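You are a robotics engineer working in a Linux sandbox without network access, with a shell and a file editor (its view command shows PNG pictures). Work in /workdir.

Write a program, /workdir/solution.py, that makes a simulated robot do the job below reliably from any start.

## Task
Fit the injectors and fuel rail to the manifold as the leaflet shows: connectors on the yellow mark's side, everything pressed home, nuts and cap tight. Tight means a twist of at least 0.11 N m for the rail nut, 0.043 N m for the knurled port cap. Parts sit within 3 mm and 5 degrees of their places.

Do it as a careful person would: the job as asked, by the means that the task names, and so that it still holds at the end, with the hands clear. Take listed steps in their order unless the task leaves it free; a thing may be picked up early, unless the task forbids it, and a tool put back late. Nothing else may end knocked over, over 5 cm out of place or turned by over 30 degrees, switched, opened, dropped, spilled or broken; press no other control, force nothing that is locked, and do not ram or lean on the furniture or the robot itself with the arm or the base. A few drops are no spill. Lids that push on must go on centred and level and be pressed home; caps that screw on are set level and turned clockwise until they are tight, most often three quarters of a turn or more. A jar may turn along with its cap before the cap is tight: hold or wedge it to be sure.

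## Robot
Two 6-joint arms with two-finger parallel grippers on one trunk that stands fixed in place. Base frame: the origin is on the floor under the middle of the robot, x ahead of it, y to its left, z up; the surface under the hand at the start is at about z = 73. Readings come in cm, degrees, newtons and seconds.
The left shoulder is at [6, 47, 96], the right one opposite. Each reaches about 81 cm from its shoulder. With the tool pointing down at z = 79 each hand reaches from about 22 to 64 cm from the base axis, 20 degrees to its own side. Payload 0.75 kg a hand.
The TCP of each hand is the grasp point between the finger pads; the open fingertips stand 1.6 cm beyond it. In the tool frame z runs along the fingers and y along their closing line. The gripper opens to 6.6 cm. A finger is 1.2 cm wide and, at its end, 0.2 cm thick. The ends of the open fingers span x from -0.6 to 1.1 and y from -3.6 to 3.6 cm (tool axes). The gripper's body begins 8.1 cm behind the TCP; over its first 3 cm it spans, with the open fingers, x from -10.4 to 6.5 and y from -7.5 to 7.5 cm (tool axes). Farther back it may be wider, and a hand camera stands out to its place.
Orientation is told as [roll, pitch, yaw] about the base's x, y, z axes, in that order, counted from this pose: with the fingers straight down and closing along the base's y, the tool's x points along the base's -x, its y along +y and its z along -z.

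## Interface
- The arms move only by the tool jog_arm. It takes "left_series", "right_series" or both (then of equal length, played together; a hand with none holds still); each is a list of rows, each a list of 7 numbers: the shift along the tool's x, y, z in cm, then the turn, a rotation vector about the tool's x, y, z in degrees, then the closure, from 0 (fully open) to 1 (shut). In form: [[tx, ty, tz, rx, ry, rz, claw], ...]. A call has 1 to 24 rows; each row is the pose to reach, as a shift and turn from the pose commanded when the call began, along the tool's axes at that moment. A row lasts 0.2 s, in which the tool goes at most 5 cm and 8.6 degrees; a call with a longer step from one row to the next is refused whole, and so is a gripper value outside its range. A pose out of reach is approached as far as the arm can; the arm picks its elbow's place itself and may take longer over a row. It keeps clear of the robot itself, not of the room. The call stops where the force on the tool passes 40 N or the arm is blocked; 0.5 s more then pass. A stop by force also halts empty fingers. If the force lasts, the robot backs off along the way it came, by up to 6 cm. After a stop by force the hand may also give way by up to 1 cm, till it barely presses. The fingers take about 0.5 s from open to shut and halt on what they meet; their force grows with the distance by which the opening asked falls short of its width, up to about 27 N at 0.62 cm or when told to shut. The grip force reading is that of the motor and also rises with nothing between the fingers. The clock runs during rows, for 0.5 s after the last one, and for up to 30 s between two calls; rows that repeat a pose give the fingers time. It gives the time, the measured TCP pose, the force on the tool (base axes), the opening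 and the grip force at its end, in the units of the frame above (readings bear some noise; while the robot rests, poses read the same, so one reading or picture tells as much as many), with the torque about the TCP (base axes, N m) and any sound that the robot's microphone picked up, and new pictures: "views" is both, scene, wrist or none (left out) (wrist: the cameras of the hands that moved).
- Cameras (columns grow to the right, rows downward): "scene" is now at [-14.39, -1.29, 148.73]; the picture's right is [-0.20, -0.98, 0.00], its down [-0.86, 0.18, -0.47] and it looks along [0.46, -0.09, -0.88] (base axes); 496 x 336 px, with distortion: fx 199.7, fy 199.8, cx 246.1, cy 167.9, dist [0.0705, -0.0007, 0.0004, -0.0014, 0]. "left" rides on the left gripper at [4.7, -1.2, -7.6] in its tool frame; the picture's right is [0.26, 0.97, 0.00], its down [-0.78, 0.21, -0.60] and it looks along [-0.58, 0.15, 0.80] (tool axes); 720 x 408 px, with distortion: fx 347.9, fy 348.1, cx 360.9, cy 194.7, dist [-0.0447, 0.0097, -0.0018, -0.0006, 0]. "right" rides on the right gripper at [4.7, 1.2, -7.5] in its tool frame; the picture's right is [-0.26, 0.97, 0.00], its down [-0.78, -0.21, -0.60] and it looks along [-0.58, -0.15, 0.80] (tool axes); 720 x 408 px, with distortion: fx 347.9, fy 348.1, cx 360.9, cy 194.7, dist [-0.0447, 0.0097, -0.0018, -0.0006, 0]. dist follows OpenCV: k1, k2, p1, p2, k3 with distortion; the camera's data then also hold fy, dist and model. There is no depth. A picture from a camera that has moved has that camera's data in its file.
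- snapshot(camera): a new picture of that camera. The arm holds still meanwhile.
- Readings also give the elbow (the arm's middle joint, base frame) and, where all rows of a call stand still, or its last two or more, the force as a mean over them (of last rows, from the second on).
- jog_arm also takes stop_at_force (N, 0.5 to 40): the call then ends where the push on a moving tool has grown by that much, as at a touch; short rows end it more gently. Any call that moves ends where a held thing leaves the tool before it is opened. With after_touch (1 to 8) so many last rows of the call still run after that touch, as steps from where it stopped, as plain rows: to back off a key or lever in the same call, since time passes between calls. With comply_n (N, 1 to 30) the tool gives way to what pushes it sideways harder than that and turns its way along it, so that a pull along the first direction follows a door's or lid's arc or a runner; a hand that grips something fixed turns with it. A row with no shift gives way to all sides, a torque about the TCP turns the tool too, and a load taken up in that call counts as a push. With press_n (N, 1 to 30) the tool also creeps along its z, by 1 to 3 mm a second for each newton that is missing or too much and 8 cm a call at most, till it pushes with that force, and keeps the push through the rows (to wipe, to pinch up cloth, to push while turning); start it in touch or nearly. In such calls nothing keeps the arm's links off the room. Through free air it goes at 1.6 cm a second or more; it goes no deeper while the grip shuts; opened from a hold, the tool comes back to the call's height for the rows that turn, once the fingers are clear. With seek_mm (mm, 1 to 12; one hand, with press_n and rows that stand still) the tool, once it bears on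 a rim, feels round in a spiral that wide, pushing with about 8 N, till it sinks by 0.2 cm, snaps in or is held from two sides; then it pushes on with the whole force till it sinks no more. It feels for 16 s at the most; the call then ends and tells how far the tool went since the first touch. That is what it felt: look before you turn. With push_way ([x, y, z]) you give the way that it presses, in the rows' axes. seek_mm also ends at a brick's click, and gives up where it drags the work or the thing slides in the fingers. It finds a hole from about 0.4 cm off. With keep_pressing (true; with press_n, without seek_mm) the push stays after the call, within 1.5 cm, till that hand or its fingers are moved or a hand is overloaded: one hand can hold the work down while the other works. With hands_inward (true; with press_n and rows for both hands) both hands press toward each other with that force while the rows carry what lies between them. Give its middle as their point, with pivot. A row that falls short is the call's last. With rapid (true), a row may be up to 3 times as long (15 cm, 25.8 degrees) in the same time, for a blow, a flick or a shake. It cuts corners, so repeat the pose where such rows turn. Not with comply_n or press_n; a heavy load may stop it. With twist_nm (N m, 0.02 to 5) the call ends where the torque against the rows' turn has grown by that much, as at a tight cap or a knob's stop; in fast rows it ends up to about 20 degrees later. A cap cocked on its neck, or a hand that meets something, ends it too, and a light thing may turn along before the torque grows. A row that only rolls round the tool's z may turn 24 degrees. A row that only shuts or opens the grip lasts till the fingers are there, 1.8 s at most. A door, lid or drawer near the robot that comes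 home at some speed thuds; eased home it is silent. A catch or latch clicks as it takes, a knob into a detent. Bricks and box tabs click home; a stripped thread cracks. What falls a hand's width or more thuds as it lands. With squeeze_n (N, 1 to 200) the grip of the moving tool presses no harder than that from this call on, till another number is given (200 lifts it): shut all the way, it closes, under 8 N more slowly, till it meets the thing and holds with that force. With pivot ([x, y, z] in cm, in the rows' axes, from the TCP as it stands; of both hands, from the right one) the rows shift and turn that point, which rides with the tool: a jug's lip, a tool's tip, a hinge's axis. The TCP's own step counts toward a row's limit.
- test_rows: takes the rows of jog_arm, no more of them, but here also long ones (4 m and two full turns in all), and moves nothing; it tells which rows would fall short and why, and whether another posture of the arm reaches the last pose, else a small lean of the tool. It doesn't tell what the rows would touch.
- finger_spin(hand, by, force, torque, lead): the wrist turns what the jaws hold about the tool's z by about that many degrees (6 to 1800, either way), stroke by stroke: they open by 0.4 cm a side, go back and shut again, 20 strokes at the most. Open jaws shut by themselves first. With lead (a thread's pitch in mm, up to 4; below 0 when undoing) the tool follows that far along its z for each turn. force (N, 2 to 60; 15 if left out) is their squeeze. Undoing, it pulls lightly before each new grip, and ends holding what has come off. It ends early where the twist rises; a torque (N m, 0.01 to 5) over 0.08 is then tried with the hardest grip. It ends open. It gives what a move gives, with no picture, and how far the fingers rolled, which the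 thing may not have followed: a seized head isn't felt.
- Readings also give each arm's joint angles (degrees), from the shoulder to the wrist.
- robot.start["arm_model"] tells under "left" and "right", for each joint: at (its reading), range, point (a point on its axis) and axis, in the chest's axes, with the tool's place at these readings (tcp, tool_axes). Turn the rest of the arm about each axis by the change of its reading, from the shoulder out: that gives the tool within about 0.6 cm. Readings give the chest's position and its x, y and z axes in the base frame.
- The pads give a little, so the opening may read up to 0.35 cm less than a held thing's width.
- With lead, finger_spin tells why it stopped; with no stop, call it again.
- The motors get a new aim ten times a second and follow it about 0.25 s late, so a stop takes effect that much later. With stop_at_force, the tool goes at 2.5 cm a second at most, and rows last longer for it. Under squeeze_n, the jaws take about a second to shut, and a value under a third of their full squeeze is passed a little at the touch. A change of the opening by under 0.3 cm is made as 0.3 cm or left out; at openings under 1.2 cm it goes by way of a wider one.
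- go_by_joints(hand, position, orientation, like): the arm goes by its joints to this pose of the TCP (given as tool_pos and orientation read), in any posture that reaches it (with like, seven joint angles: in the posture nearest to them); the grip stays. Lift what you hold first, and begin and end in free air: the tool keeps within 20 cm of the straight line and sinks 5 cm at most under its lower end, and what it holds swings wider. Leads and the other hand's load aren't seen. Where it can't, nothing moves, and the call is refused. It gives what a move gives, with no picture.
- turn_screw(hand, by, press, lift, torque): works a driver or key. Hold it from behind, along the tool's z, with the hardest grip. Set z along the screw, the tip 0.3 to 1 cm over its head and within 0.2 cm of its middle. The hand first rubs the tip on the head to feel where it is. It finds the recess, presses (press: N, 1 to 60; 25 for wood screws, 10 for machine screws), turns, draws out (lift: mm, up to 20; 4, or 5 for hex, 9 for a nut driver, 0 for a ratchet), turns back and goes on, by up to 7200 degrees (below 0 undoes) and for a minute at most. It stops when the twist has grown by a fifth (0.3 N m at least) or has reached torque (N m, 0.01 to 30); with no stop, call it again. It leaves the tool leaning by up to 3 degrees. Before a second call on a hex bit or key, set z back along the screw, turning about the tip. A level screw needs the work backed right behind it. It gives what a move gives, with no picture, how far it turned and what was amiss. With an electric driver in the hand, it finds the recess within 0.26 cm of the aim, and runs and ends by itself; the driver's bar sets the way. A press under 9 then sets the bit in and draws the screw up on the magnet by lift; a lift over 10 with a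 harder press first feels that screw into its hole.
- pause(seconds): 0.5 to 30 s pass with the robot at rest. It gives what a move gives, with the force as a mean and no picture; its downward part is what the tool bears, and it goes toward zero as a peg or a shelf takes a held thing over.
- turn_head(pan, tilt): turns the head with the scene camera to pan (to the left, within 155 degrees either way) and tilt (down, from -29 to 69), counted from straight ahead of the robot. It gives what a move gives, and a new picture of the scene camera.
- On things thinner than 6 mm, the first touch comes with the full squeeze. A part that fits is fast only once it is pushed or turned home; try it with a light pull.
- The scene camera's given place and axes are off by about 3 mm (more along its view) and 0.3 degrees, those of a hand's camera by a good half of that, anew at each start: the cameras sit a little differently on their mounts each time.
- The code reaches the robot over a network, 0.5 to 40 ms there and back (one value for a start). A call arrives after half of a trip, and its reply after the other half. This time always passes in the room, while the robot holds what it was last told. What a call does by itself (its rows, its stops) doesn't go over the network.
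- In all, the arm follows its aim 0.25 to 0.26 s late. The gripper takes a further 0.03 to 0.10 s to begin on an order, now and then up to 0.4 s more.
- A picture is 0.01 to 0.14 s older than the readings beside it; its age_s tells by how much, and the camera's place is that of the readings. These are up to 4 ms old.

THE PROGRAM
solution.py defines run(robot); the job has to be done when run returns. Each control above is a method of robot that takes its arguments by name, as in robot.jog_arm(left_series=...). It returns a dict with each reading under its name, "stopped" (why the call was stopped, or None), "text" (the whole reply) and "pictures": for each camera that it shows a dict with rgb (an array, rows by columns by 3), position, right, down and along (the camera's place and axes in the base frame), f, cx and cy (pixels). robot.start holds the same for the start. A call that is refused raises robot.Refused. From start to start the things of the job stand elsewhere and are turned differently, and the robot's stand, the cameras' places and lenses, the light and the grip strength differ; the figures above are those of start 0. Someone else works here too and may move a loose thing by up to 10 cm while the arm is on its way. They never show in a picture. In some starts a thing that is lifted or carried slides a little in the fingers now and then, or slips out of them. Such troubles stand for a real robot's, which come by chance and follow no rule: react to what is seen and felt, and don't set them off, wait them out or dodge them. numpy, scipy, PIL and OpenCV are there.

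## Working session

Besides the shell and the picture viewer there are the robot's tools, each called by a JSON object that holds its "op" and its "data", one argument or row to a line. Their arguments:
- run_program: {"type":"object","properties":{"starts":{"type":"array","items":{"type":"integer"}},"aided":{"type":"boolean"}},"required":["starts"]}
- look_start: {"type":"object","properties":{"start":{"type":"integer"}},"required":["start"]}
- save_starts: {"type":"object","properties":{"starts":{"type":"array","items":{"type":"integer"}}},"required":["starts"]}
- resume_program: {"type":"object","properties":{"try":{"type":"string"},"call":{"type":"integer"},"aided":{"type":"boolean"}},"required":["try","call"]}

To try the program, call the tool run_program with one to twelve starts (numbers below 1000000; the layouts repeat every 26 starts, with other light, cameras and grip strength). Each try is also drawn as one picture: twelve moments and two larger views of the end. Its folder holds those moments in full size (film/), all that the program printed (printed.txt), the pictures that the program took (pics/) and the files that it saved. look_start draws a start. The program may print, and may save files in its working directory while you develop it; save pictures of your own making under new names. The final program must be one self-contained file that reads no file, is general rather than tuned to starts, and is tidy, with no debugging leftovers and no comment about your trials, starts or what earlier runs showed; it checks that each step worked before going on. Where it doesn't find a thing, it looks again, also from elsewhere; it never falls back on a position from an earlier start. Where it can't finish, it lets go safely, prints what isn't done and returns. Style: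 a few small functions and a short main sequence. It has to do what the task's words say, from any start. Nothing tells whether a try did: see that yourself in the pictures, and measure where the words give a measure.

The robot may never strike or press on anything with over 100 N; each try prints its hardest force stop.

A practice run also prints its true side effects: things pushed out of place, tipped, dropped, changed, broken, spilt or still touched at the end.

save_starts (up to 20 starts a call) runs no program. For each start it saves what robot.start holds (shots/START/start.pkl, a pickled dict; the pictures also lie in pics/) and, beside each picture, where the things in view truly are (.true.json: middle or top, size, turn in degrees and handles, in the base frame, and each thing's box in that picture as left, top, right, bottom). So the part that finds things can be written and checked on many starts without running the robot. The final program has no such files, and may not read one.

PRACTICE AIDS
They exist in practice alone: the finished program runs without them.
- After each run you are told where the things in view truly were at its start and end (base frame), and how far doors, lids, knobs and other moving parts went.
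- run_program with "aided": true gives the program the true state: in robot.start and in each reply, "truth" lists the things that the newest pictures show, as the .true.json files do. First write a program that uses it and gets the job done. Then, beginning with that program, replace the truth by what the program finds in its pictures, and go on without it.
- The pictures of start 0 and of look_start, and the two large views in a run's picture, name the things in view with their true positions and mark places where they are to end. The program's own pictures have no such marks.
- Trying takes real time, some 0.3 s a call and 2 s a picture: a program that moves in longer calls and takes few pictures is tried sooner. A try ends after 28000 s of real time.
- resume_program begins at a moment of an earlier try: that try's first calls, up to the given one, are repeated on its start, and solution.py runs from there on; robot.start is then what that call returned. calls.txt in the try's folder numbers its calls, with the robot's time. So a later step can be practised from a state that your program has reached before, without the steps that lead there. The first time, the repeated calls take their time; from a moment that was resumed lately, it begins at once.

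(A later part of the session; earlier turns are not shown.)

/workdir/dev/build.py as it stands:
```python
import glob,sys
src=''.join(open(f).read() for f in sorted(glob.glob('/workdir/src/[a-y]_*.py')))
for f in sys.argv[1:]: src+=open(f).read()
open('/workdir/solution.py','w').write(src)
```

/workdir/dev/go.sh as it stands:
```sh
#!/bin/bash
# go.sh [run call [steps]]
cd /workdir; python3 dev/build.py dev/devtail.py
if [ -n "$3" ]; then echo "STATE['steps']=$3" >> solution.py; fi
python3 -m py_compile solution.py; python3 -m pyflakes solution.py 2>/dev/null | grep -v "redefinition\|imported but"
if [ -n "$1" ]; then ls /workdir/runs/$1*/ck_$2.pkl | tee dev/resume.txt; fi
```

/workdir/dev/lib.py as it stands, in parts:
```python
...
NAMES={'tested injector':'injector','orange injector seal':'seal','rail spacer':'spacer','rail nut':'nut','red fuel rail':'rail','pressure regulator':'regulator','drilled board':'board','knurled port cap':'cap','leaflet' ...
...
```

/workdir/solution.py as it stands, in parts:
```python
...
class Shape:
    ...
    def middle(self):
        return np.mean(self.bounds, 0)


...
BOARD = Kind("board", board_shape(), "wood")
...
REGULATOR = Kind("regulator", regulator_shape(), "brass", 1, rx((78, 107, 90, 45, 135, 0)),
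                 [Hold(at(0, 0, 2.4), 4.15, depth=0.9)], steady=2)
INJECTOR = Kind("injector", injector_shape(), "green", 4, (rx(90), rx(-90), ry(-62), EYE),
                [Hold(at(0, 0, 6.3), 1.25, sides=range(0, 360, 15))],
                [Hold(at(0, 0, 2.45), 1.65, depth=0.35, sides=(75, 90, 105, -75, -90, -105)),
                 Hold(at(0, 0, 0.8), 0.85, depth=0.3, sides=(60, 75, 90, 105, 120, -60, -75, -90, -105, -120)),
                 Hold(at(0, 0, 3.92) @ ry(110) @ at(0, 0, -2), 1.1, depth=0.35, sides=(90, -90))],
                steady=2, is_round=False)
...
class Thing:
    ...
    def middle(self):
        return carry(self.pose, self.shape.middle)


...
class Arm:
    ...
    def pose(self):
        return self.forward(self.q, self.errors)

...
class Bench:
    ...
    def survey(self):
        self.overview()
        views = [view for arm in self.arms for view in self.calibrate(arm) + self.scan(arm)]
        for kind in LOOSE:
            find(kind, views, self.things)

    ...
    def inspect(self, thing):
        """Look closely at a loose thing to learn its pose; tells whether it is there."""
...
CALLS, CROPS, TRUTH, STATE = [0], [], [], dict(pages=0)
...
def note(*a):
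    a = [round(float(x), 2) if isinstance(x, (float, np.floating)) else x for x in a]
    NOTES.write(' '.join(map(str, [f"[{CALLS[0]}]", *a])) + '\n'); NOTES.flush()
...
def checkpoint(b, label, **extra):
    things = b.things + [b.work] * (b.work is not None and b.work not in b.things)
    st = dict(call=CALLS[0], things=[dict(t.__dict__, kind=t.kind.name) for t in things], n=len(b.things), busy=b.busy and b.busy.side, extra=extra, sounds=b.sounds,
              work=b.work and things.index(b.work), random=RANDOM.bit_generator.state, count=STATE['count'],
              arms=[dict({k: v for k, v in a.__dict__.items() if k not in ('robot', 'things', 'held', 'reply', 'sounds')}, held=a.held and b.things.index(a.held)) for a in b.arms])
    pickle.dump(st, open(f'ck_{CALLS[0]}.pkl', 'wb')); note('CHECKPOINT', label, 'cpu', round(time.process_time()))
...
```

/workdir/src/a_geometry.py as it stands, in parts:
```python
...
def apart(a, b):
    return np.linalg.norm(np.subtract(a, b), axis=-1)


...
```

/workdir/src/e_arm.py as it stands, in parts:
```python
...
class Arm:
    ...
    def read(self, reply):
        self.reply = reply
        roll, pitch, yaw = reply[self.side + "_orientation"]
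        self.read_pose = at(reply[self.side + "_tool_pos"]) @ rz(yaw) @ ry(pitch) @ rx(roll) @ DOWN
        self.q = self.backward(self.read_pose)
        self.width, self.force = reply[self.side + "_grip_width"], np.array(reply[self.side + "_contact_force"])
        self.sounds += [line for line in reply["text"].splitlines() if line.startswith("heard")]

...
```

```bash
cd /workdir && cat > dev/t63.py <<'E'
exec(open('/workdir/dev/lib.py').read())
for s in range(26):
    out=[]
    for f in glob.glob(f'/workdir/shots/{s%26}/pics/*.true.json'):
        j=json.load(open(f))
        for t in (j if isinstance(j,list) else j['things']):
            if not any(o['name']==t['name'] and apart(o['centre'],t['centre'])<0.1 for o in out): out.append(t)
    r=[]
    for t in out:
        c=np.array(t['centre']);d=min(apart(c[:2],(6,47)),apart(c[:2],(6,-47)))
        if d>65 and NAMES[t['name']] not in('leaflet','board'): r.append(f"{NAMES[t['name']]}({c[0]:.0f},{c[1]:.0f}) d{d:.0f} t{t.get('tilt')} y{t['yaw']:.0f}")
    print(s,len(out),'; '.join(r))
print(out[0])
E
python3 dev/t63.py
```

```text
0 16 
1 15 injector(63,9) d68 t90 y54; injector(69,30) d65 t90 y-175
2 16 seal(73,35) d68 t0 y-98; injector(62,13) d66 t90 y85; regulator(62,-5) d70 t90 y-178
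3 16 
4 16 
5 14 seal(72,31) d68 t0 y177; spacer(72,-22) d71 t0 y13; regulator(68,18) d68 t90 y0; cap(68,-24) d66 t0 y-154
6 16 injector(69,18) d69 t90 y107
7 15 
8 14 injector(64,-7) d70 t90 y-26; injector(56,-2) d67 t90 y146
9 15 injector(74,27) d71 t90 y146
10 15 injector(61,12) d65 t90 y-20
11 16 injector(55,1) d67 t90 y93
12 16 seal(66,21) d65 t0 y-75
13 15 seal(54,1) d66 t0 y72
14 16 nut(59,9) d66 t0 y114
15 14 regulator(70,27) d67 t90 y-147
16 16 injector(71,30) d67 t90 y132
17 16 
18 15 cap(60,-4) d69 t0 y-179
19 15 injector(69,20) d68 t90 y-163
20 15 injector(56,3) d66 t90 y-12
21 15 spacer(64,-16) d66 t0 y-43; nut(70,-29) d67 t0 y-37
22 16 
23 15 seal(72,36) d67 t0 y-56; seal(74,29) d71 t0 y56
24 16 injector(62,-5) d70 t90 y29
25 16 spacer(71,-29) d67 t0 y-72
{'name': 'orange injector seal', 'centre': [36.3, 12.3, 73.5], 'size': [1.9, 1.9, 1.1], 'yaw': -123.0, 'tilt': 0, 'foot_top_z': [73.0, 74.1], 'box': [220, 218, 226, 223]}
```

```bash
cd /workdir && dev/go.sh && cat >> solution.py <<'E'
def assemble(b):
    b.survey(); STATE['count']=1
    for t in b.things[3:]: note('survey', t.kind.name, t.middle, t.pose[:3,2])
    for t in sorted(b.things[3:], key=lambda t: t.middle[1]):
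        if t.kind in (INJECTOR, REGULATOR) or t.kind is not BOARD and min(apart(a.shoulder[:2], t.middle[:2]) for a in b.arms) > 63:
            b.inspect(t)
    checkpoint(b, 'survey')
    raise SystemError('enough')
    yield
E
```

```text
(no output)
```

{"op": "run_program", "data": {
  "starts": [2,6,9,13,15,16,18,19,21,23,24,25],
  "aided": true
}}

```text
start 2: the program ran to its end; ended at 296 s after 129 calls; force stops 0; side effects: none; picture: runs/030_start2/film.png
truly, at the start (base frame, cm): orange injector seal middle [31.0, 11.5, 73.5], turned -48.0 degrees; orange injector seal middle [62.4, 20.4, 73.5], turned -122.0 degrees; orange injector seal middle [72.8, 34.6, 73.5], turned -98.0 degrees; orange injector seal middle [43.1, 20.9, 73.5], turned 72.0 degrees; rail spacer middle [66.7, -27.3, 74.2], turned 27.0 degrees; rail spacer middle [45.1, -35.8, 74.2], turned -26.0 degrees; red fuel rail middle [38.4, -13.0, 75.3], turned -68.0 degrees; tested injector middle [36.2, 18.1, 73.9], turned -110.0 degrees; tested injector middle [43.4, 28.6, 73.9], turned 34.0 degrees; tested injector middle [62.1, 12.7, 73.9], turned 85.0 degrees; tested injector middle [40.5, 42.7, 73.9], turned -175.0 degrees; rail nut middle [61.3, -29.3, 73.5], turned 34.0 degrees; rail nut middle [33.4, -38.8, 73.5], turned 131.0 degrees; pressure regulator middle [62.1, -5.2, 75.1], turned -178.0 degrees; knurled port cap middle [38.5, -36.1, 73.8], turned 151.0 degrees; drilled board middle [53.0, 27.5, 74.2], turned -90.0 degrees
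truly, at the end (base frame, cm): orange injector seal middle [31.0, 11.5, 73.5], turned -48.0 degrees; orange injector seal middle [72.8, 34.6, 73.5], turned -98.0 degrees; orange injector seal middle [43.1, 20.9, 73.5], turned 72.0 degrees; rail spacer middle [66.7, -27.3, 74.2], turned 27.0 degrees; rail spacer middle [45.1, -35.8, 74.2], turned -26.0 degrees; red fuel rail middle [38.4, -13.0, 75.3], turned -68.0 degrees; tested injector middle [36.2, 18.1, 73.9], turned -110.0 degrees; tested injector middle [43.4, 28.6, 73.9], turned 34.0 degrees; tested injector middle [62.1, 12.7, 73.9], turned 85.0 degrees; tested injector middle [40.5, 42.7, 73.9], turned -175.0 degrees; rail nut middle [33.4, -38.8, 73.5], turned 131.0 degrees; pressure regulator middle [62.1, -5.2, 75.1], turned -178.0 degrees; knurled port cap middle [38.5, -36.1, 73.8], turned 151.0 degrees; drilled board middle [53.0, 27.5, 74.2], turned -90.0 degrees
 (most recent call last):
  File "solution.py", line 1845, in run
    _run(robot)
    ~~~~^^^^^^^
  File "solution.py", line 1737, in run
    for name in assemble(bench):
                ~~~~~~~~^^^^^^^
  File "solution.py", line 1857, in assemble
    raise SystemError('enough')
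SystemError: enough

start 6: the program ran to its end; ended at 286 s after 122 calls; force stops 0; side effects: none; picture: runs/030_start6/film.png
truly, at the start (base frame, cm): orange injector seal middle [39.3, 13.4, 73.5], turned -103.0 degrees; orange injector seal middle [61.6, 37.4, 73.5], turned -31.0 degrees; orange injector seal middle [32.3, 21.4, 73.5], turned 105.0 degrees; orange injector seal middle [36.2, 20.2, 73.5], turned 68.0 degrees; rail spacer middle [49.1, -33.7, 74.2], turned 15.0 degrees; rail spacer middle [48.3, -37.9, 74.2], turned -171.0 degrees; red fuel rail middle [34.8, -9.0, 75.3], turned -72.0 degrees; tested injector middle [44.1, 40.8, 73.9], turned 94.0 degrees; tested injector middle [69.1, 18.1, 73.9], turned 107.0 degrees; tested injector middle [35.1, 29.8, 73.9], turned 43.0 degrees; tested injector middle [30.9, 15.0, 73.9], turned 150.0 degrees; rail nut middle [38.8, -35.5, 73.5], turned 61.0 degrees; rail nut middle [31.7, -42.5, 73.5], turned -134.0 degrees; pressure regulator middle [38.2, 23.6, 75.1], turned -131.0 degrees; knurled port cap middle [54.2, -19.5, 73.8], turned 89.0 degrees; drilled board middle [48.0, 22.5, 74.2], turned -90.0 degrees
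truly, at the end (base frame, cm): orange injector seal middle [39.3, 13.4, 73.5], turned -103.0 degrees; orange injector seal middle [32.3, 21.4, 73.5], turned 105.0 degrees; orange injector seal middle [36.2, 20.2, 73.5], turned 68.0 degrees; rail spacer middle [49.1, -33.7, 74.2], turned 15.0 degrees; rail spacer middle [48.3, -37.9, 74.2], turned -171.0 degrees; red fuel rail middle [34.8, -9.0, 75.3], turned -72.0 degrees; tested injector middle [44.1, 40.8, 73.9], turned 94.0 degrees; tested injector middle [69.1, 18.1, 73.9], turned 107.0 degrees; tested injector middle [35.1, 29.8, 73.9], turned 43.0 degrees; tested injector middle [30.9, 15.0, 73.9], turned 150.0 degrees; rail nut middle [38.8, -35.5, 73.5], turned 61.0 degrees; rail nut middle [31.7, -42.5, 73.5], turned -134.0 degrees; pressure regulator middle [38.2, 23.6, 75.1], turned -131.0 degrees; drilled board middle [48.0, 22.5, 74.2], turned -90.0 degrees
 (most recent call last):
  File "solution.py", line 1845, in run
    _run(robot)
    ~~~~^^^^^^^
  File "solution.py", line 1737, in run
    for name in assemble(bench):
                ~~~~~~~~^^^^^^^
  File "solution.py", line 1857, in assemble
    raise SystemError('enough')
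SystemError: enough

start 9: the program ran to its end; ended at 292 s after 118 calls; force stops 0; side effects: none; picture: runs/030_start9/film.png
truly, at the start (base frame, cm): orange injector seal middle [51.6, 14.1, 73.5], turned 138.0 degrees; orange injector seal middle [52.0, 19.0, 73.5], turned -12.0 degrees; orange injector seal middle [42.4, 11.5, 73.5], turned 117.0 degrees; orange injector seal middle [56.7, 14.3, 73.5], turned 55.0 degrees; rail spacer middle [48.4, -14.8, 74.2], turned -157.0 degrees; rail spacer middle [48.3, -44.2, 74.2], turned -6.0 degrees; red fuel rail middle [42.4, -10.8, 75.3], turned -90.0 degrees; tested injector middle [53.6, 8.1, 73.9], turned 71.0 degrees; tested injector middle [74.3, 27.3, 73.9], turned 146.0 degrees; tested injector middle [50.5, 25.2, 73.9], turned 83.0 degrees; tested injector middle [69.8, 36.1, 73.9], turned 162.0 degrees; rail nut middle [41.5, -38.3, 73.5], turned 122.0 degrees; rail nut middle [62.1, -37.4, 73.5], turned -53.0 degrees; pressure regulator middle [50.0, 37.6, 75.1], turned 168.0 degrees; knurled port cap middle [57.2, -27.9, 73.8], turned -130.0 degrees
truly, at the end (base frame, cm): orange injector seal middle [51.6, 14.1, 73.5], turned 138.0 degrees; orange injector seal middle [52.0, 19.0, 73.5], turned -12.0 degrees; orange injector seal middle [42.4, 11.5, 73.5], turned 117.0 degrees; orange injector seal middle [56.7, 14.3, 73.5], turned 55.0 degrees; rail spacer middle [48.4, -14.8, 74.2], turned -157.0 degrees; rail spacer middle [48.3, -44.2, 74.2], turned -6.0 degrees; red fuel rail middle [42.4, -10.8, 75.3], turned -90.0 degrees; tested injector middle [53.6, 8.1, 73.9], turned 71.0 degrees; tested injector middle [74.3, 27.3, 73.9], turned 146.0 degrees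; tested injector middle [50.5, 25.2, 73.9], turned 83.0 degrees; tested injector middle [69.8, 36.1, 73.9], turned 162.0 degrees; rail nut middle [41.5, -38.3, 73.5], turned 122.0 degrees; rail nut middle [62.1, -37.4, 73.5], turned -53.0 degrees; pressure regulator middle [50.0, 37.6, 75.1], turned 168.0 degrees; knurled port cap middle [57.2, -27.9, 73.8], turned -130.0 degrees; drilled board middle [63.0, 22.5, 74.2], turned -90.0 degrees
 (most recent call last):
  File "solution.py", line 1845, in run
    _run(robot)
    ~~~~^^^^^^^
  File "solution.py", line 1737, in run
    for name in assemble(bench):
                ~~~~~~~~^^^^^^^
  File "solution.py", line 1857, in assemble
    raise SystemError('enough')
SystemError: enough

start 13: the program ran to its end; ended at 301 s after 127 calls; force stops 0; side effects: none; picture: runs/030_start13/film.png
truly, at the start (base frame, cm): orange injector seal middle [55.3, 19.0, 73.5], turned 106.0 degrees; orange injector seal middle [27.4, 0.0, 73.5], turned 120.0 degrees; orange injector seal middle [54.1, 1.4, 73.5], turned 72.0 degrees; orange injector seal middle [29.7, 6.2, 73.5], turned -22.0 degrees; rail spacer middle [35.9, -22.2, 74.2], turned -13.0 degrees; rail spacer middle [30.0, -49.9, 74.2], turned 80.0 degrees; red fuel rail middle [29.8, -24.1, 75.3], turned -90.0 degrees; tested injector middle [41.2, 9.2, 74.1], turned -64.0 degrees; tested injector middle [46.4, -8.3, 74.5], turned 94.0 degrees; tested injector middle [55.0, 26.2, 73.9], turned 90.0 degrees; tested injector middle [37.5, 12.1, 73.8], turned 78.0 degrees; rail nut middle [23.6, -32.8, 73.5], turned 21.0 degrees; pressure regulator middle [37.1, -1.3, 75.1], turned 126.0 degrees; knurled port cap middle [35.3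, -49.8, 73.8], turned -116.0 degrees; drilled board middle [48.0, 7.5, 74.2], turned -90.0 degrees
truly, at the end (base frame, cm): orange injector seal middle [55.3, 19.0, 73.5], turned 106.0 degrees; rail spacer middle [35.9, -22.2, 74.2], turned -13.0 degrees; rail spacer middle [30.0, -49.9, 74.2], turned 80.0 degrees; red fuel rail middle [29.8, -24.1, 75.3], turned -90.0 degrees; tested injector middle [41.2, 9.2, 74.1], turned -64.0 degrees; tested injector middle [46.4, -8.3, 74.5], turned 94.0 degrees; tested injector middle [55.0, 26.2, 73.9], turned 90.0 degrees; tested injector middle [37.5, 12.1, 73.8], turned 78.0 degrees; pressure regulator middle [37.1, -1.3, 75.1], turned 126.0 degrees; knurled port cap middle [35.3, -49.8, 73.8], turned -116.0 degrees; drilled board middle [48.0, 7.5, 74.2], turned -90.0 degrees
 (most recent call last):
  File "solution.py", line 1845, in run
    _run(robot)
    ~~~~^^^^^^^
  File "solution.py", line 1737, in run
    for name in assemble(bench):
                ~~~~~~~~^^^^^^^
  File "solution.py", line 1857, in assemble
    raise SystemError('enough')
SystemError: enough

start 15: the program ran to its end; ended at 308 s after 118 calls; force stops 0; side effects: none; picture: runs/030_start15/film.png
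truly, at the start (base frame, cm): orange injector seal middle [55.2, 22.9, 73.5], turned 60.0 degrees; orange injector seal middle [57.7, 49.2, 73.5], turned 24.0 degrees; orange injector seal middle [44.2, 16.8, 73.5], turned -160.0 degrees; orange injector seal middle [54.7, 38.7, 73.5], turned 71.0 degrees; rail spacer middle [46.8, -35.7, 74.2], turned -43.0 degrees; red fuel rail middle [43.7, -3.1, 75.3], turned -92.0 degrees; tested injector middle [45.0, 42.6, 73.9], turned 100.0 degrees; tested injector middle [53.2, 31.8, 73.9], turned -85.0 degrees; tested injector middle [65.5, 50.3, 73.9], turned 130.0 degrees; tested injector middle [48.3, 23.3, 73.9], turned -115.0 degrees; rail nut middle [37.0, -22.1, 73.5], turned -41.0 degrees; pressure regulator middle [70.0, 27.3, 75.1], turned -147.0 degrees; knurled port cap middle [52.2, -11.9, 73.8], turned 146.0 degrees; drilled board middle [63.0, 32.5, 74.2], turned -90.0 degrees
truly, at the end (base frame, cm): orange injector seal middle [57.7, 49.2, 73.5], turned 24.0 degrees; rail spacer middle [67.9, -42.3, 74.2], turned 13.0 degrees; rail spacer middle [46.8, -35.7, 74.2], turned -43.0 degrees; red fuel rail middle [43.7, -3.1, 75.3], turned -92.0 degrees; tested injector middle [45.0, 42.6, 73.9], turned 100.0 degrees; tested injector middle [53.2, 31.8, 73.9], turned -85.0 degrees; tested injector middle [65.5, 50.3, 73.9], turned 130.0 degrees; tested injector middle [48.3, 23.3, 73.9], turned -115.0 degrees; rail nut middle [37.0, -22.1, 73.5], turned -41.0 degrees; pressure regulator middle [70.0, 27.3, 75.1], turned -147.0 degrees; drilled board middle [63.0, 32.5, 74.2], turned -90.0 degrees
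 (most recent call last):
  File "solution.py", line 1845, in run
    _run(robot)
    ~~~~^^^^^^^
  File "solution.py", line 1737, in run
    for name in assemble(bench):
                ~~~~~~~~^^^^^^^
  File "solution.py", line 1857, in assemble
    raise SystemError('enough')
SystemError: enough

start 16: the program ran to its end; ended at 313 s after 126 calls; force stops 0; side effects: none; picture: runs/030_start16/film.png
truly, at the start (base frame, cm): orange injector seal middle [35.3, 25.8, 73.5], turned 10.0 degrees; orange injector seal middle [41.4, 14.6, 73.5], turned -172.0 degrees; orange injector seal middle [36.5, 8.6, 73.5], turned -34.0 degrees; orange injector seal middle [35.2, 15.3, 73.5], turned -38.0 degrees; rail spacer middle [24.0, -10.9, 74.2], turned 121.0 degrees; rail spacer middle [31.9, -27.7, 74.2], turned 24.0 degrees; red fuel rail middle [29.7, -4.1, 75.3], turned -90.0 degrees; tested injector middle [35.4, 34.2, 73.9], turned -103.0 degrees; tested injector middle [28.7, 18.8, 73.9], turned 153.0 degrees; tested injector middle [71.1, 29.9, 73.9], turned 132.0 degrees; tested injector middle [26.4, 29.6, 73.9], turned 61.0 degrees; rail nut middle [35.5, -0.2, 73.5], turned 156.0 degrees; pressure regulator middle [39.8, 17.0, 75.0], turned 162.0 degrees; knurled port cap middle [42.8, -24.9, 73.8], turned 28.0 degrees; drilled board middle [48.0, 27.5, 74.2], turned -90.0 degrees; leaflet middle [72.4, -14.1, 86.3], turned -79.0 degrees
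truly, at the end (base frame, cm): orange injector seal middle [35.3, 25.8, 73.5], turned 10.0 degrees; orange injector seal middle [41.4, 14.6, 73.5], turned -172.0 degrees; orange injector seal middle [36.5, 8.6, 73.5], turned -34.0 degrees; orange injector seal middle [35.2, 15.3, 73.5], turned -38.0 degrees; rail spacer middle [24.0, -10.9, 74.2], turned 121.0 degrees; rail spacer middle [31.9, -27.7, 74.2], turned 24.0 degrees; red fuel rail middle [29.7, -4.1, 75.3], turned -90.0 degrees; tested injector middle [35.4, 34.2, 73.9], turned -103.0 degrees; tested injector middle [28.7, 18.8, 73.9], turned 153.0 degrees; tested injector middle [71.1, 29.9, 73.9], turned 132.0 degrees; tested injector middle [26.4, 29.6, 73.9], turned 61.0 degrees; rail nut middle [35.5, -0.2, 73.5], turned 156.0 degrees; pressure regulator middle [39.8, 17.0, 75.0], turned 162.0 degrees; knurled port cap middle [42.8, -24.9, 73.8], turned 28.0 degrees; drilled board middle [48.0, 27.5, 74.2], turned -90.0 degrees
 (most recent call last):
  File "solution.py", line 1845, in run
    _run(robot)
    ~~~~^^^^^^^
  File "solution.py", line 1737, in run
    for name in assemble(bench):
                ~~~~~~~~^^^^^^^
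  File "solution.py", line 1857, in assemble
    raise SystemError('enough')
SystemError: enough

start 18: the program ran to its end; ended at 299 s after 125 calls; force stops 0; side effects: none; picture: runs/030_start18/film.png
truly, at the start (base frame, cm): orange injector seal middle [38.9, 15.6, 73.5], turned -135.0 degrees; orange injector seal middle [46.1, 23.9, 73.5], turned -44.0 degrees; orange injector seal middle [44.6, 30.4, 73.5], turned -112.0 degrees; orange injector seal middle [40.8, 3.6, 73.5], turned -154.0 degrees; rail spacer middle [38.4, 8.7, 74.2], turned -156.0 degrees; rail spacer middle [42.5, -20.5, 74.2], turned -100.0 degrees; red fuel rail middle [34.3, -12.4, 75.3], turned -89.0 degrees; tested injector middle [33.9, 33.4, 73.9], turned 158.0 degrees; tested injector middle [31.2, 12.1, 73.9], turned 9.0 degrees; tested injector middle [31.3, 22.9, 73.9], turned 178.0 degrees; tested injector middle [55.9, 18.0, 74.1], turned 82.0 degrees; rail nut middle [53.5, -26.5, 73.5], turned 79.0 degrees; pressure regulator middle [46.0, 36.5, 75.1], turned -150.0 degrees; knurled port cap middle [60.2, -4.3, 73.8], turned -179.0 degrees; drilled board middle [53.0, 32.5, 74.2], turned -90.0 degrees
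truly, at the end (base frame, cm): orange injector seal middle [38.9, 15.6, 73.5], turned -135.0 degrees; orange injector seal middle [46.1, 23.9, 73.5], turned -44.0 degrees; orange injector seal middle [44.6, 30.4, 73.5], turned -112.0 degrees; orange injector seal middle [40.8, 3.6, 73.5], turned -154.0 degrees; rail spacer middle [38.4, 8.7, 74.2], turned -156.0 degrees; rail spacer middle [42.5, -20.5, 74.2], turned -100.0 degrees; red fuel rail middle [34.3, -12.4, 75.3], turned -89.0 degrees; tested injector middle [33.9, 33.4, 73.9], turned 158.0 degrees; tested injector middle [31.2, 12.1, 73.9], turned 9.0 degrees; tested injector middle [31.3, 22.9, 73.9], turned 178.0 degrees; tested injector middle [55.9, 18.0, 74.1], turned 82.0 degrees; pressure regulator middle [46.0, 36.5, 75.1], turned -150.0 degrees; drilled board middle [53.0, 32.5, 74.2], turned -90.0 degrees
 (most recent call last):
  File "solution.py", line 1845, in run
    _run(robot)
    ~~~~^^^^^^^
  File "solution.py", line 1737, in run
    for name in assemble(bench):
                ~~~~~~~~^^^^^^^
  File "solution.py", line 1857, in assemble
    raise SystemError('enough')
SystemError: enough

start 19: the program ran to its end; ended at 289 s after 123 calls; force stops 0; side effects: none; picture: runs/030_start19/film.png
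truly, at the start (base frame, cm): orange injector seal middle [64.5, 29.3, 73.5], turned -123.0 degrees; orange injector seal middle [41.1, -0.6, 73.5], turned 76.0 degrees; orange injector seal middle [36.5, 34.2, 73.5], turned 65.0 degrees; rail spacer middle [30.1, -34.7, 74.2], turned 170.0 degrees; rail spacer middle [47.0, -36.4, 74.2], turned -56.0 degrees; red fuel rail middle [33.0, -14.9, 75.3], turned -97.0 degrees; tested injector middle [68.9, 20.2, 73.9], turned -163.0 degrees; tested injector middle [39.8, 19.8, 73.9], turned -3.0 degrees; tested injector middle [60.6, 14.2, 73.9], turned -44.0 degrees; tested injector middle [44.5, 28.3, 73.9], turned 88.0 degrees; rail nut middle [57.1, -32.8, 73.5], turned -37.0 degrees; rail nut middle [61.3, -15.7, 73.5], turned 19.0 degrees; pressure regulator middle [51.5, 39.1, 75.1], turned -28.0 degrees; knurled port cap middle [41.4, -25.9, 73.8], turned 22.0 degrees; drilled board middle [53.0, 22.5, 74.2], turned -90.0 degrees
truly, at the end (base frame, cm): orange injector seal middle [36.5, 34.2, 73.5], turned 65.0 degrees; rail spacer middle [30.1, -34.7, 74.2], turned 170.0 degrees; rail spacer middle [47.0, -36.4, 74.2], turned -56.0 degrees; red fuel rail middle [33.0, -14.9, 75.3], turned -97.0 degrees; tested injector middle [68.9, 20.2, 73.9], turned -163.0 degrees; tested injector middle [39.8, 19.8, 73.9], turned -3.0 degrees; tested injector middle [60.6, 14.2, 73.9], turned -44.0 degrees; tested injector middle [44.5, 28.3, 73.9], turned 88.0 degrees; pressure regulator middle [51.5, 39.1, 75.1], turned -28.0 degrees; knurled port cap middle [41.4, -25.9, 73.8], turned 22.0 degrees; drilled board middle [53.0, 22.5, 74.2], turned -90.0 degrees
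 (most recent call last):
  File "solution.py", line 1845, in run
    _run(robot)
    ~~~~^^^^^^^
  File "solution.py", line 1737, in run
    for name in assemble(bench):
                ~~~~~~~~^^^^^^^
  File "solution.py", line 1857, in assemble
    raise SystemError('enough')
SystemError: enough

start 21: the program ran to its end; ended at 333 s after 141 calls; force stops 0; side effects: none; picture: runs/030_start21/film.png
truly, at the start (base frame, cm): orange injector seal middle [43.7, 27.1, 73.5], turned 104.0 degrees; orange injector seal middle [63.6, 24.7, 73.5], turned 154.0 degrees; orange injector seal middle [59.4, 16.9, 73.5], turned 107.0 degrees; orange injector seal middle [45.9, 21.9, 73.5], turned -152.0 degrees; rail spacer middle [64.0, -16.5, 74.2], turned -43.0 degrees; rail spacer middle [35.6, -16.3, 74.2], turned -108.0 degrees; red fuel rail middle [35.5, 3.9, 75.3], turned 84.0 degrees; tested injector middle [39.4, 34.2, 73.9], turned -38.0 degrees; tested injector middle [65.0, 31.3, 73.9], turned -103.0 degrees; tested injector middle [61.2, 40.1, 73.9], turned -144.0 degrees; tested injector middle [47.3, 9.0, 73.9], turned 101.0 degrees; rail nut middle [70.4, -29.4, 73.5], turned -37.0 degrees; rail nut middle [44.0, -36.8, 73.5], turned 103.0 degrees; pressure regulator middle [59.4, 11.0, 75.1], turned 81.0 degrees; drilled board middle [53.0, 22.5, 74.2], turned -90.0 degrees
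truly, at the end (base frame, cm): orange injector seal middle [63.6, 24.7, 73.5], turned 154.0 degrees; orange injector seal middle [59.4, 16.9, 73.5], turned 107.0 degrees; rail spacer middle [64.0, -16.5, 74.2], turned -43.0 degrees; rail spacer middle [35.6, -16.3, 74.2], turned -108.0 degrees; red fuel rail middle [35.5, 3.9, 75.3], turned 84.0 degrees; tested injector middle [39.4, 34.2, 73.9], turned -38.0 degrees; tested injector middle [65.0, 31.3, 73.9], turned -103.0 degrees; tested injector middle [61.2, 40.1, 73.9], turned -144.0 degrees; tested injector middle [47.3, 9.0, 73.9], turned 101.0 degrees; rail nut middle [70.4, -29.4, 73.5], turned -37.0 degrees; pressure regulator middle [59.4, 11.0, 75.1], turned 81.0 degrees; drilled board middle [53.0, 22.5, 74.2], turned -90.0 degrees
 (most recent call last):
  File "solution.py", line 1845, in run
    _run(robot)
    ~~~~^^^^^^^
  File "solution.py", line 1737, in run
    for name in assemble(bench):
                ~~~~~~~~^^^^^^^
  File "solution.py", line 1857, in assemble
    raise SystemError('enough')
SystemError: enough

start 23: the program ran to its end; ended at 319 s after 134 calls; force stops 0; side effects: none; picture: runs/030_start23/film.png
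truly, at the start (base frame, cm): orange injector seal middle [42.4, 33.8, 73.5], turned -174.0 degrees; orange injector seal middle [71.8, 35.6, 73.5], turned -56.0 degrees; orange injector seal middle [74.5, 28.6, 73.5], turned 56.0 degrees; orange injector seal middle [32.1, 26.1, 73.5], turned 115.0 degrees; rail spacer middle [29.6, 6.4, 74.2], turned 47.0 degrees; rail spacer middle [41.6, -28.4, 74.2], turned 97.0 degrees; red fuel rail middle [40.4, 3.3, 75.3], turned -96.0 degrees; tested injector middle [47.5, 34.9, 73.9], turned -15.0 degrees; tested injector middle [34.7, 43.3, 73.9], turned 0.0 degrees; tested injector middle [47.5, 28.8, 73.9], turned 171.0 degrees; tested injector middle [53.2, 52.1, 73.9], turned -129.0 degrees; rail nut middle [31.8, -22.1, 73.5], turned 0.0 degrees; rail nut middle [39.2, -24.1, 73.5], turned -65.0 degrees; pressure regulator middle [38.6, 30.4, 75.1], turned -131.0 degrees; drilled board middle [53.0, 32.5, 74.2], turned -90.0 degrees
truly, at the end (base frame, cm): rail spacer middle [29.6, 6.4, 74.2], turned 47.0 degrees; rail spacer middle [41.6, -28.4, 74.2], turned 97.0 degrees; red fuel rail middle [40.4, 3.3, 75.3], turned -96.0 degrees; tested injector middle [47.5, 34.9, 73.9], turned -15.0 degrees; tested injector middle [34.7, 43.3, 73.9], turned 0.0 degrees; tested injector middle [47.5, 28.8, 73.9], turned 171.0 degrees; tested injector middle [53.2, 52.1, 73.9], turned -129.0 degrees; rail nut middle [39.2, -24.1, 73.5], turned -65.0 degrees; pressure regulator middle [38.6, 30.4, 75.1], turned -131.0 degrees; drilled board middle [53.0, 32.5, 74.2], turned -90.0 degrees
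 (most recent call last):
  File "solution.py", line 1845, in run
    _run(robot)
    ~~~~^^^^^^^
  File "solution.py", line 1737, in run
    for name in assemble(bench):
                ~~~~~~~~^^^^^^^
  File "solution.py", line 1857, in assemble
    raise SystemError('enough')
SystemError: enough

start 24: the program ran to its end; ended at 314 s after 129 calls; force stops 0; side effects: none; picture: runs/030_start24/film.png
truly, at the start (base frame, cm): orange injector seal middle [54.6, 24.1, 73.5], turned 166.0 degrees; orange injector seal middle [57.5, -19.2, 73.5], turned 97.0 degrees; orange injector seal middle [25.3, -28.0, 73.5], turned 135.0 degrees; orange injector seal middle [42.7, -5.1, 73.5], turned 79.0 degrees; rail spacer middle [30.4, -48.1, 74.2], turned -50.0 degrees; rail spacer middle [43.1, -45.1, 74.2], turned -78.0 degrees; red fuel rail middle [38.1, -24.9, 75.3], turned -95.0 degrees; tested injector middle [36.9, 6.1, 73.9], turned -22.0 degrees; tested injector middle [37.6, 18.3, 73.9], turned -35.0 degrees; tested injector middle [29.2, 16.8, 73.9], turned -27.0 degrees; tested injector middle [61.8, -4.8, 73.9], turned 29.0 degrees; rail nut middle [37.1, -47.1, 73.5], turned -46.0 degrees; rail nut middle [56.7, -25.9, 73.5], turned -158.0 degrees; pressure regulator middle [38.5, -3.4, 75.1], turned 101.0 degrees; knurled port cap middle [45.9, -59.2, 73.8], turned -177.0 degrees; drilled board middle [48.0, 7.5, 74.2], turned -90.0 degrees
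truly, at the end (base frame, cm): orange injector seal middle [54.6, 24.1, 73.5], turned 166.0 degrees; orange injector seal middle [25.3, -28.0, 73.5], turned 135.0 degrees; rail spacer middle [30.4, -48.1, 74.2], turned -50.0 degrees; rail spacer middle [43.1, -45.1, 74.2], turned -78.0 degrees; red fuel rail middle [38.1, -24.9, 75.3], turned -95.0 degrees; tested injector middle [36.9, 6.1, 73.9], turned -22.0 degrees; tested injector middle [37.6, 18.3, 73.9], turned -35.0 degrees; tested injector middle [29.2, 16.8, 73.9], turned -27.0 degrees; tested injector middle [61.8, -4.8, 73.9], turned 29.0 degrees; rail nut middle [37.1, -47.1, 73.5], turned -46.0 degrees; pressure regulator middle [38.5, -3.4, 75.1], turned 101.0 degrees; knurled port cap middle [45.9, -59.2, 73.8], turned -177.0 degrees; drilled board middle [48.0, 7.5, 74.2], turned -90.0 degrees
 (most recent call last):
  File "solution.py", line 1845, in run
    _run(robot)
    ~~~~^^^^^^^
  File "solution.py", line 1737, in run
    for name in assemble(bench):
                ~~~~~~~~^^^^^^^
  File "solution.py", line 1857, in assemble
    raise SystemError('enough')
SystemError: enough

start 25: the program ran to its end; ended at 309 s after 130 calls; force stops 0; side effects: none; picture: runs/030_start25/film.png
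truly, at the start (base frame, cm): orange injector seal middle [36.3, 12.3, 73.5], turned -123.0 degrees; orange injector seal middle [51.3, 15.5, 73.5], turned -29.0 degrees; orange injector seal middle [51.3, 35.4, 73.5], turned 90.0 degrees; orange injector seal middle [44.7, -8.0, 73.5], turned -129.0 degrees; rail spacer middle [70.6, -29.4, 74.2], turned -72.0 degrees; rail spacer middle [35.8, -20.4, 74.2], turned -43.0 degrees; red fuel rail middle [44.0, -33.1, 75.3], turned -87.0 degrees; tested injector middle [45.5, 16.7, 73.9], turned -29.0 degrees; tested injector middle [65.0, 26.5, 73.9], turned -133.0 degrees; tested injector middle [67.3, 37.3, 73.9], turned 88.0 degrees; tested injector middle [42.9, 35.7, 73.9], turned -45.0 degrees; rail nut middle [66.4, -30.2, 73.5], turned 70.0 degrees; rail nut middle [36.5, -27.6, 73.5], turned 18.0 degrees; pressure regulator middle [43.2, 15.5, 75.1], turned 37.0 degrees; knurled port cap middle [50.8, -36.7, 73.8], turned 19.0 degrees; drilled board middle [58.0, 22.5, 74.2], turned -90.0 degrees
truly, at the end (base frame, cm): orange injector seal middle [36.3, 12.3, 73.5], turned -123.0 degrees; orange injector seal middle [51.3, 35.4, 73.5], turned 90.0 degrees; orange injector seal middle [44.7, -8.0, 73.5], turned -129.0 degrees; rail spacer middle [70.6, -29.4, 74.2], turned -72.0 degrees; rail spacer middle [35.8, -20.4, 74.2], turned -43.0 degrees; red fuel rail middle [44.0, -33.1, 75.3], turned -87.0 degrees; tested injector middle [45.5, 16.7, 73.9], turned -29.0 degrees; tested injector middle [65.0, 26.5, 73.9], turned -133.0 degrees; tested injector middle [67.3, 37.3, 73.9], turned 88.0 degrees; tested injector middle [42.9, 35.7, 73.9], turned -45.0 degrees; rail nut middle [36.5, -27.6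, 73.5], turned 18.0 degrees; pressure regulator middle [43.2, 15.5, 75.1], turned 37.0 degrees; drilled board middle [58.0, 22.5, 74.2], turned -90.0 degrees; leaflet middle [79.9, -0.9, 86.3], turned -82.0 degrees
 (most recent call last):
  File "solution.py", line 1845, in run
    _run(robot)
    ~~~~^^^^^^^
  File "solution.py", line 1737, in run
    for name in assemble(bench):
                ~~~~~~~~^^^^^^^
  File "solution.py", line 1857, in assemble
    raise SystemError('enough')
SystemError: enough
```

```bash
cd /workdir; for s in 2 6 9 13 15 16 18 19 21 23 24 25; do echo "== $s $(grep -c '] survey' runs/030_start$s/notes.txt) $(grep -E 'CHECKPOINT' runs/030_start$s/notes.txt | tail -1)"; grep -E "] find" runs/030_start$s/notes.txt | sed 's/.*find //; s/missing //' | tr '\n' ';' ; echo; grep -E "] inspect" runs/030_start$s/notes.txt | awk '{printf "%s %s; ", substr($3,1,3), $4}'; echo; grep -E "no view|TROUBLE|   !" runs/030_start$s/notes.txt | cut -c1-150 | head -3; done
```

```text
== 2 16 [129] CHECKPOINT survey cpu 69
rail 1 [0.45];board 1 [0.76];regulator 1 [0.55];injector 4 [0.49 0.49 0.44 0.43];seal 4 [0.62 0.6  0.58 0.49];spacer 2 [0.74 0.66];nut 2 [0.4  0.36];cap 1 [0.56];
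spa 0.65; reg 0.6; inj 0.43; inj 0.46; sea 0.56; inj 0.48; sea 0.66; inj 0.43; 
== 6 16 [122] CHECKPOINT survey cpu 70
rail 1 [0.41];board 1 [0.68];regulator 1 [0.44];injector 4 [0.38 0.35 0.34 0.29];seal 4 [0.57 0.54 0.5  0.45];spacer 2 [0.55 0.46 0.26];nut 2 [0.38 0.3 ];cap 1 [0.4];
inj 0.41; inj 0.45; reg 0.44; inj 0.43; inj 0.47; 
== 9 16 [118] CHECKPOINT survey cpu 75
rail 1 [0.54];board 1 [0.7];regulator 1 [0.53];injector 4 [0.54 0.47 0.44 0.39];seal 4 [0.66 0.63 0.59 0.56];spacer 2 [0.72 0.67];nut 2 [0.37 0.34];cap 1 [0.61];
inj 0.42; inj 0.52; inj 0.49; inj 0.49; reg 0.53; 
== 13 16 [127] CHECKPOINT survey cpu 69
rail 1 [0.46];board 1 [0.62];regulator 1 [0.4];injector 4 [0.36 0.33 0.31 0.2 ];seal 4 [0.43 0.41 0.37 0.33];spacer 2 [0.64 0.61];nut 2 [0.36 0.29];cap 1 [0.44];
inj 0.15; reg 0.45; sea 0.62; inj 0.37; inj 0.4; inj 0.41; 
== 15 16 [118] CHECKPOINT survey cpu 84
rail 1 [0.42];board 1 [0.69];regulator 1 [0.46];injector 4 [0.44 0.39 0.39 0.34];seal 4 [0.51 0.51 0.42 0.42];spacer 2 [0.74 0.7 ];nut 2 [0.37 0.3 ];cap 1 [0.45];
inj 0.42; reg 0.47; inj 0.38; inj 0.43; inj 0.37; 
== 16 16 [126] CHECKPOINT survey cpu 76
rail 1 [0.54];board 1 [0.74];regulator 1 [0.49];injector 4 [0.47 0.43 0.42 0.41];seal 4 [0.58 0.52 0.48 0.43];spacer 2 [0.68 0.64 0.14 0.13];nut 2 [0.35 0.34];cap 1 [0.58];
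reg 0.46; inj 0.51; inj 0.41; inj 0.4; inj 0.42; 
== 18 16 [125] CHECKPOINT survey cpu 83
rail 1 [0.34];board 1 [0.7];regulator 1 [0.34];injector 4 [0.42 0.36 0.32 0.21];seal 4 [0.42 0.41 0.39 0.36];spacer 2 [0.42 0.4 ];nut 2 [0.23 0.22];cap 1 [0.46];
cap 0.38; inj 0.28; inj 0.3; inj 0.19; inj 0.34; reg 0.28; 
== 19 16 [123] CHECKPOINT survey cpu 77
rail 1 [0.53];board 1 [0.66];regulator 1 [0.53];injector 4 [0.47 0.43 0.42 0.38];seal 4 [0.62 0.57 0.55 0.46];spacer 2 [0.73 0.65];nut 2 [0.33 0.32];cap 1 [0.56];
nut 0.33; inj 0.5; inj 0.51; inj 0.53; inj 0.49; reg 0.51; 
== 21 16 [141] CHECKPOINT survey cpu 74
rail 1 [0.52];board 1 [0.74];regulator 1 [0.53];injector 4 [0.47 0.42 0.41 0.31];seal 4 [0.59 0.59 0.55 0.54];spacer 2 [0.68 0.58];nut 2 [0.31 0.3 ];cap 1 [0.57];
nut 0.37; spa 0.62; inj 0.42; reg 0.49; inj 0.48; inj 0.49; inj 0.5; 
== 23 16 [134] CHECKPOINT survey cpu 69
rail 1 [0.47];board 1 [0.66];regulator 1 [0.47];injector 4 [0.43 0.43 0.4  0.34];seal 4 [0.54 0.53 0.46 0.37];spacer 2 [0.71 0.61];nut 2 [0.42 0.39];cap 1 [0.54];
sea 0.61; inj 0.5; reg 0.52; inj 0.51; sea 0.63; inj 0.44; inj 0.39; 
== 24 16 [129] CHECKPOINT survey cpu 97
rail 1 [0.51];board 1 [0.67];regulator 1 [0.46];injector 4 [0.41 0.4  0.4  0.4  0.23 0.15];seal 4 [0.63 0.52 0.49 0.4 ];spacer 2 [0.76 0.74 0.22 0.21 0.18 0.16];nut 2 [0.41 0.32];cap 1 [0.37 0.24 0.2  0.14];
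inj 0.49; reg 0.51; inj 0.48; inj 0.46; inj 0.45; 
== 25 16 [130] CHECKPOINT survey cpu 72
rail 1 [0.46];board 1 [0.67];regulator 1 [0.41];injector 4 [0.46 0.46 0.41 0.4 ];seal 4 [0.53 0.52 0.5  0.41];spacer 2 [0.64 0.55];nut 2 [0.37 0.35];cap 1 [0.54];
nut 0.35; spa 0.7; reg 0.45; inj 0.42; inj 0.52; inj 0.47; inj 0.44; 
```

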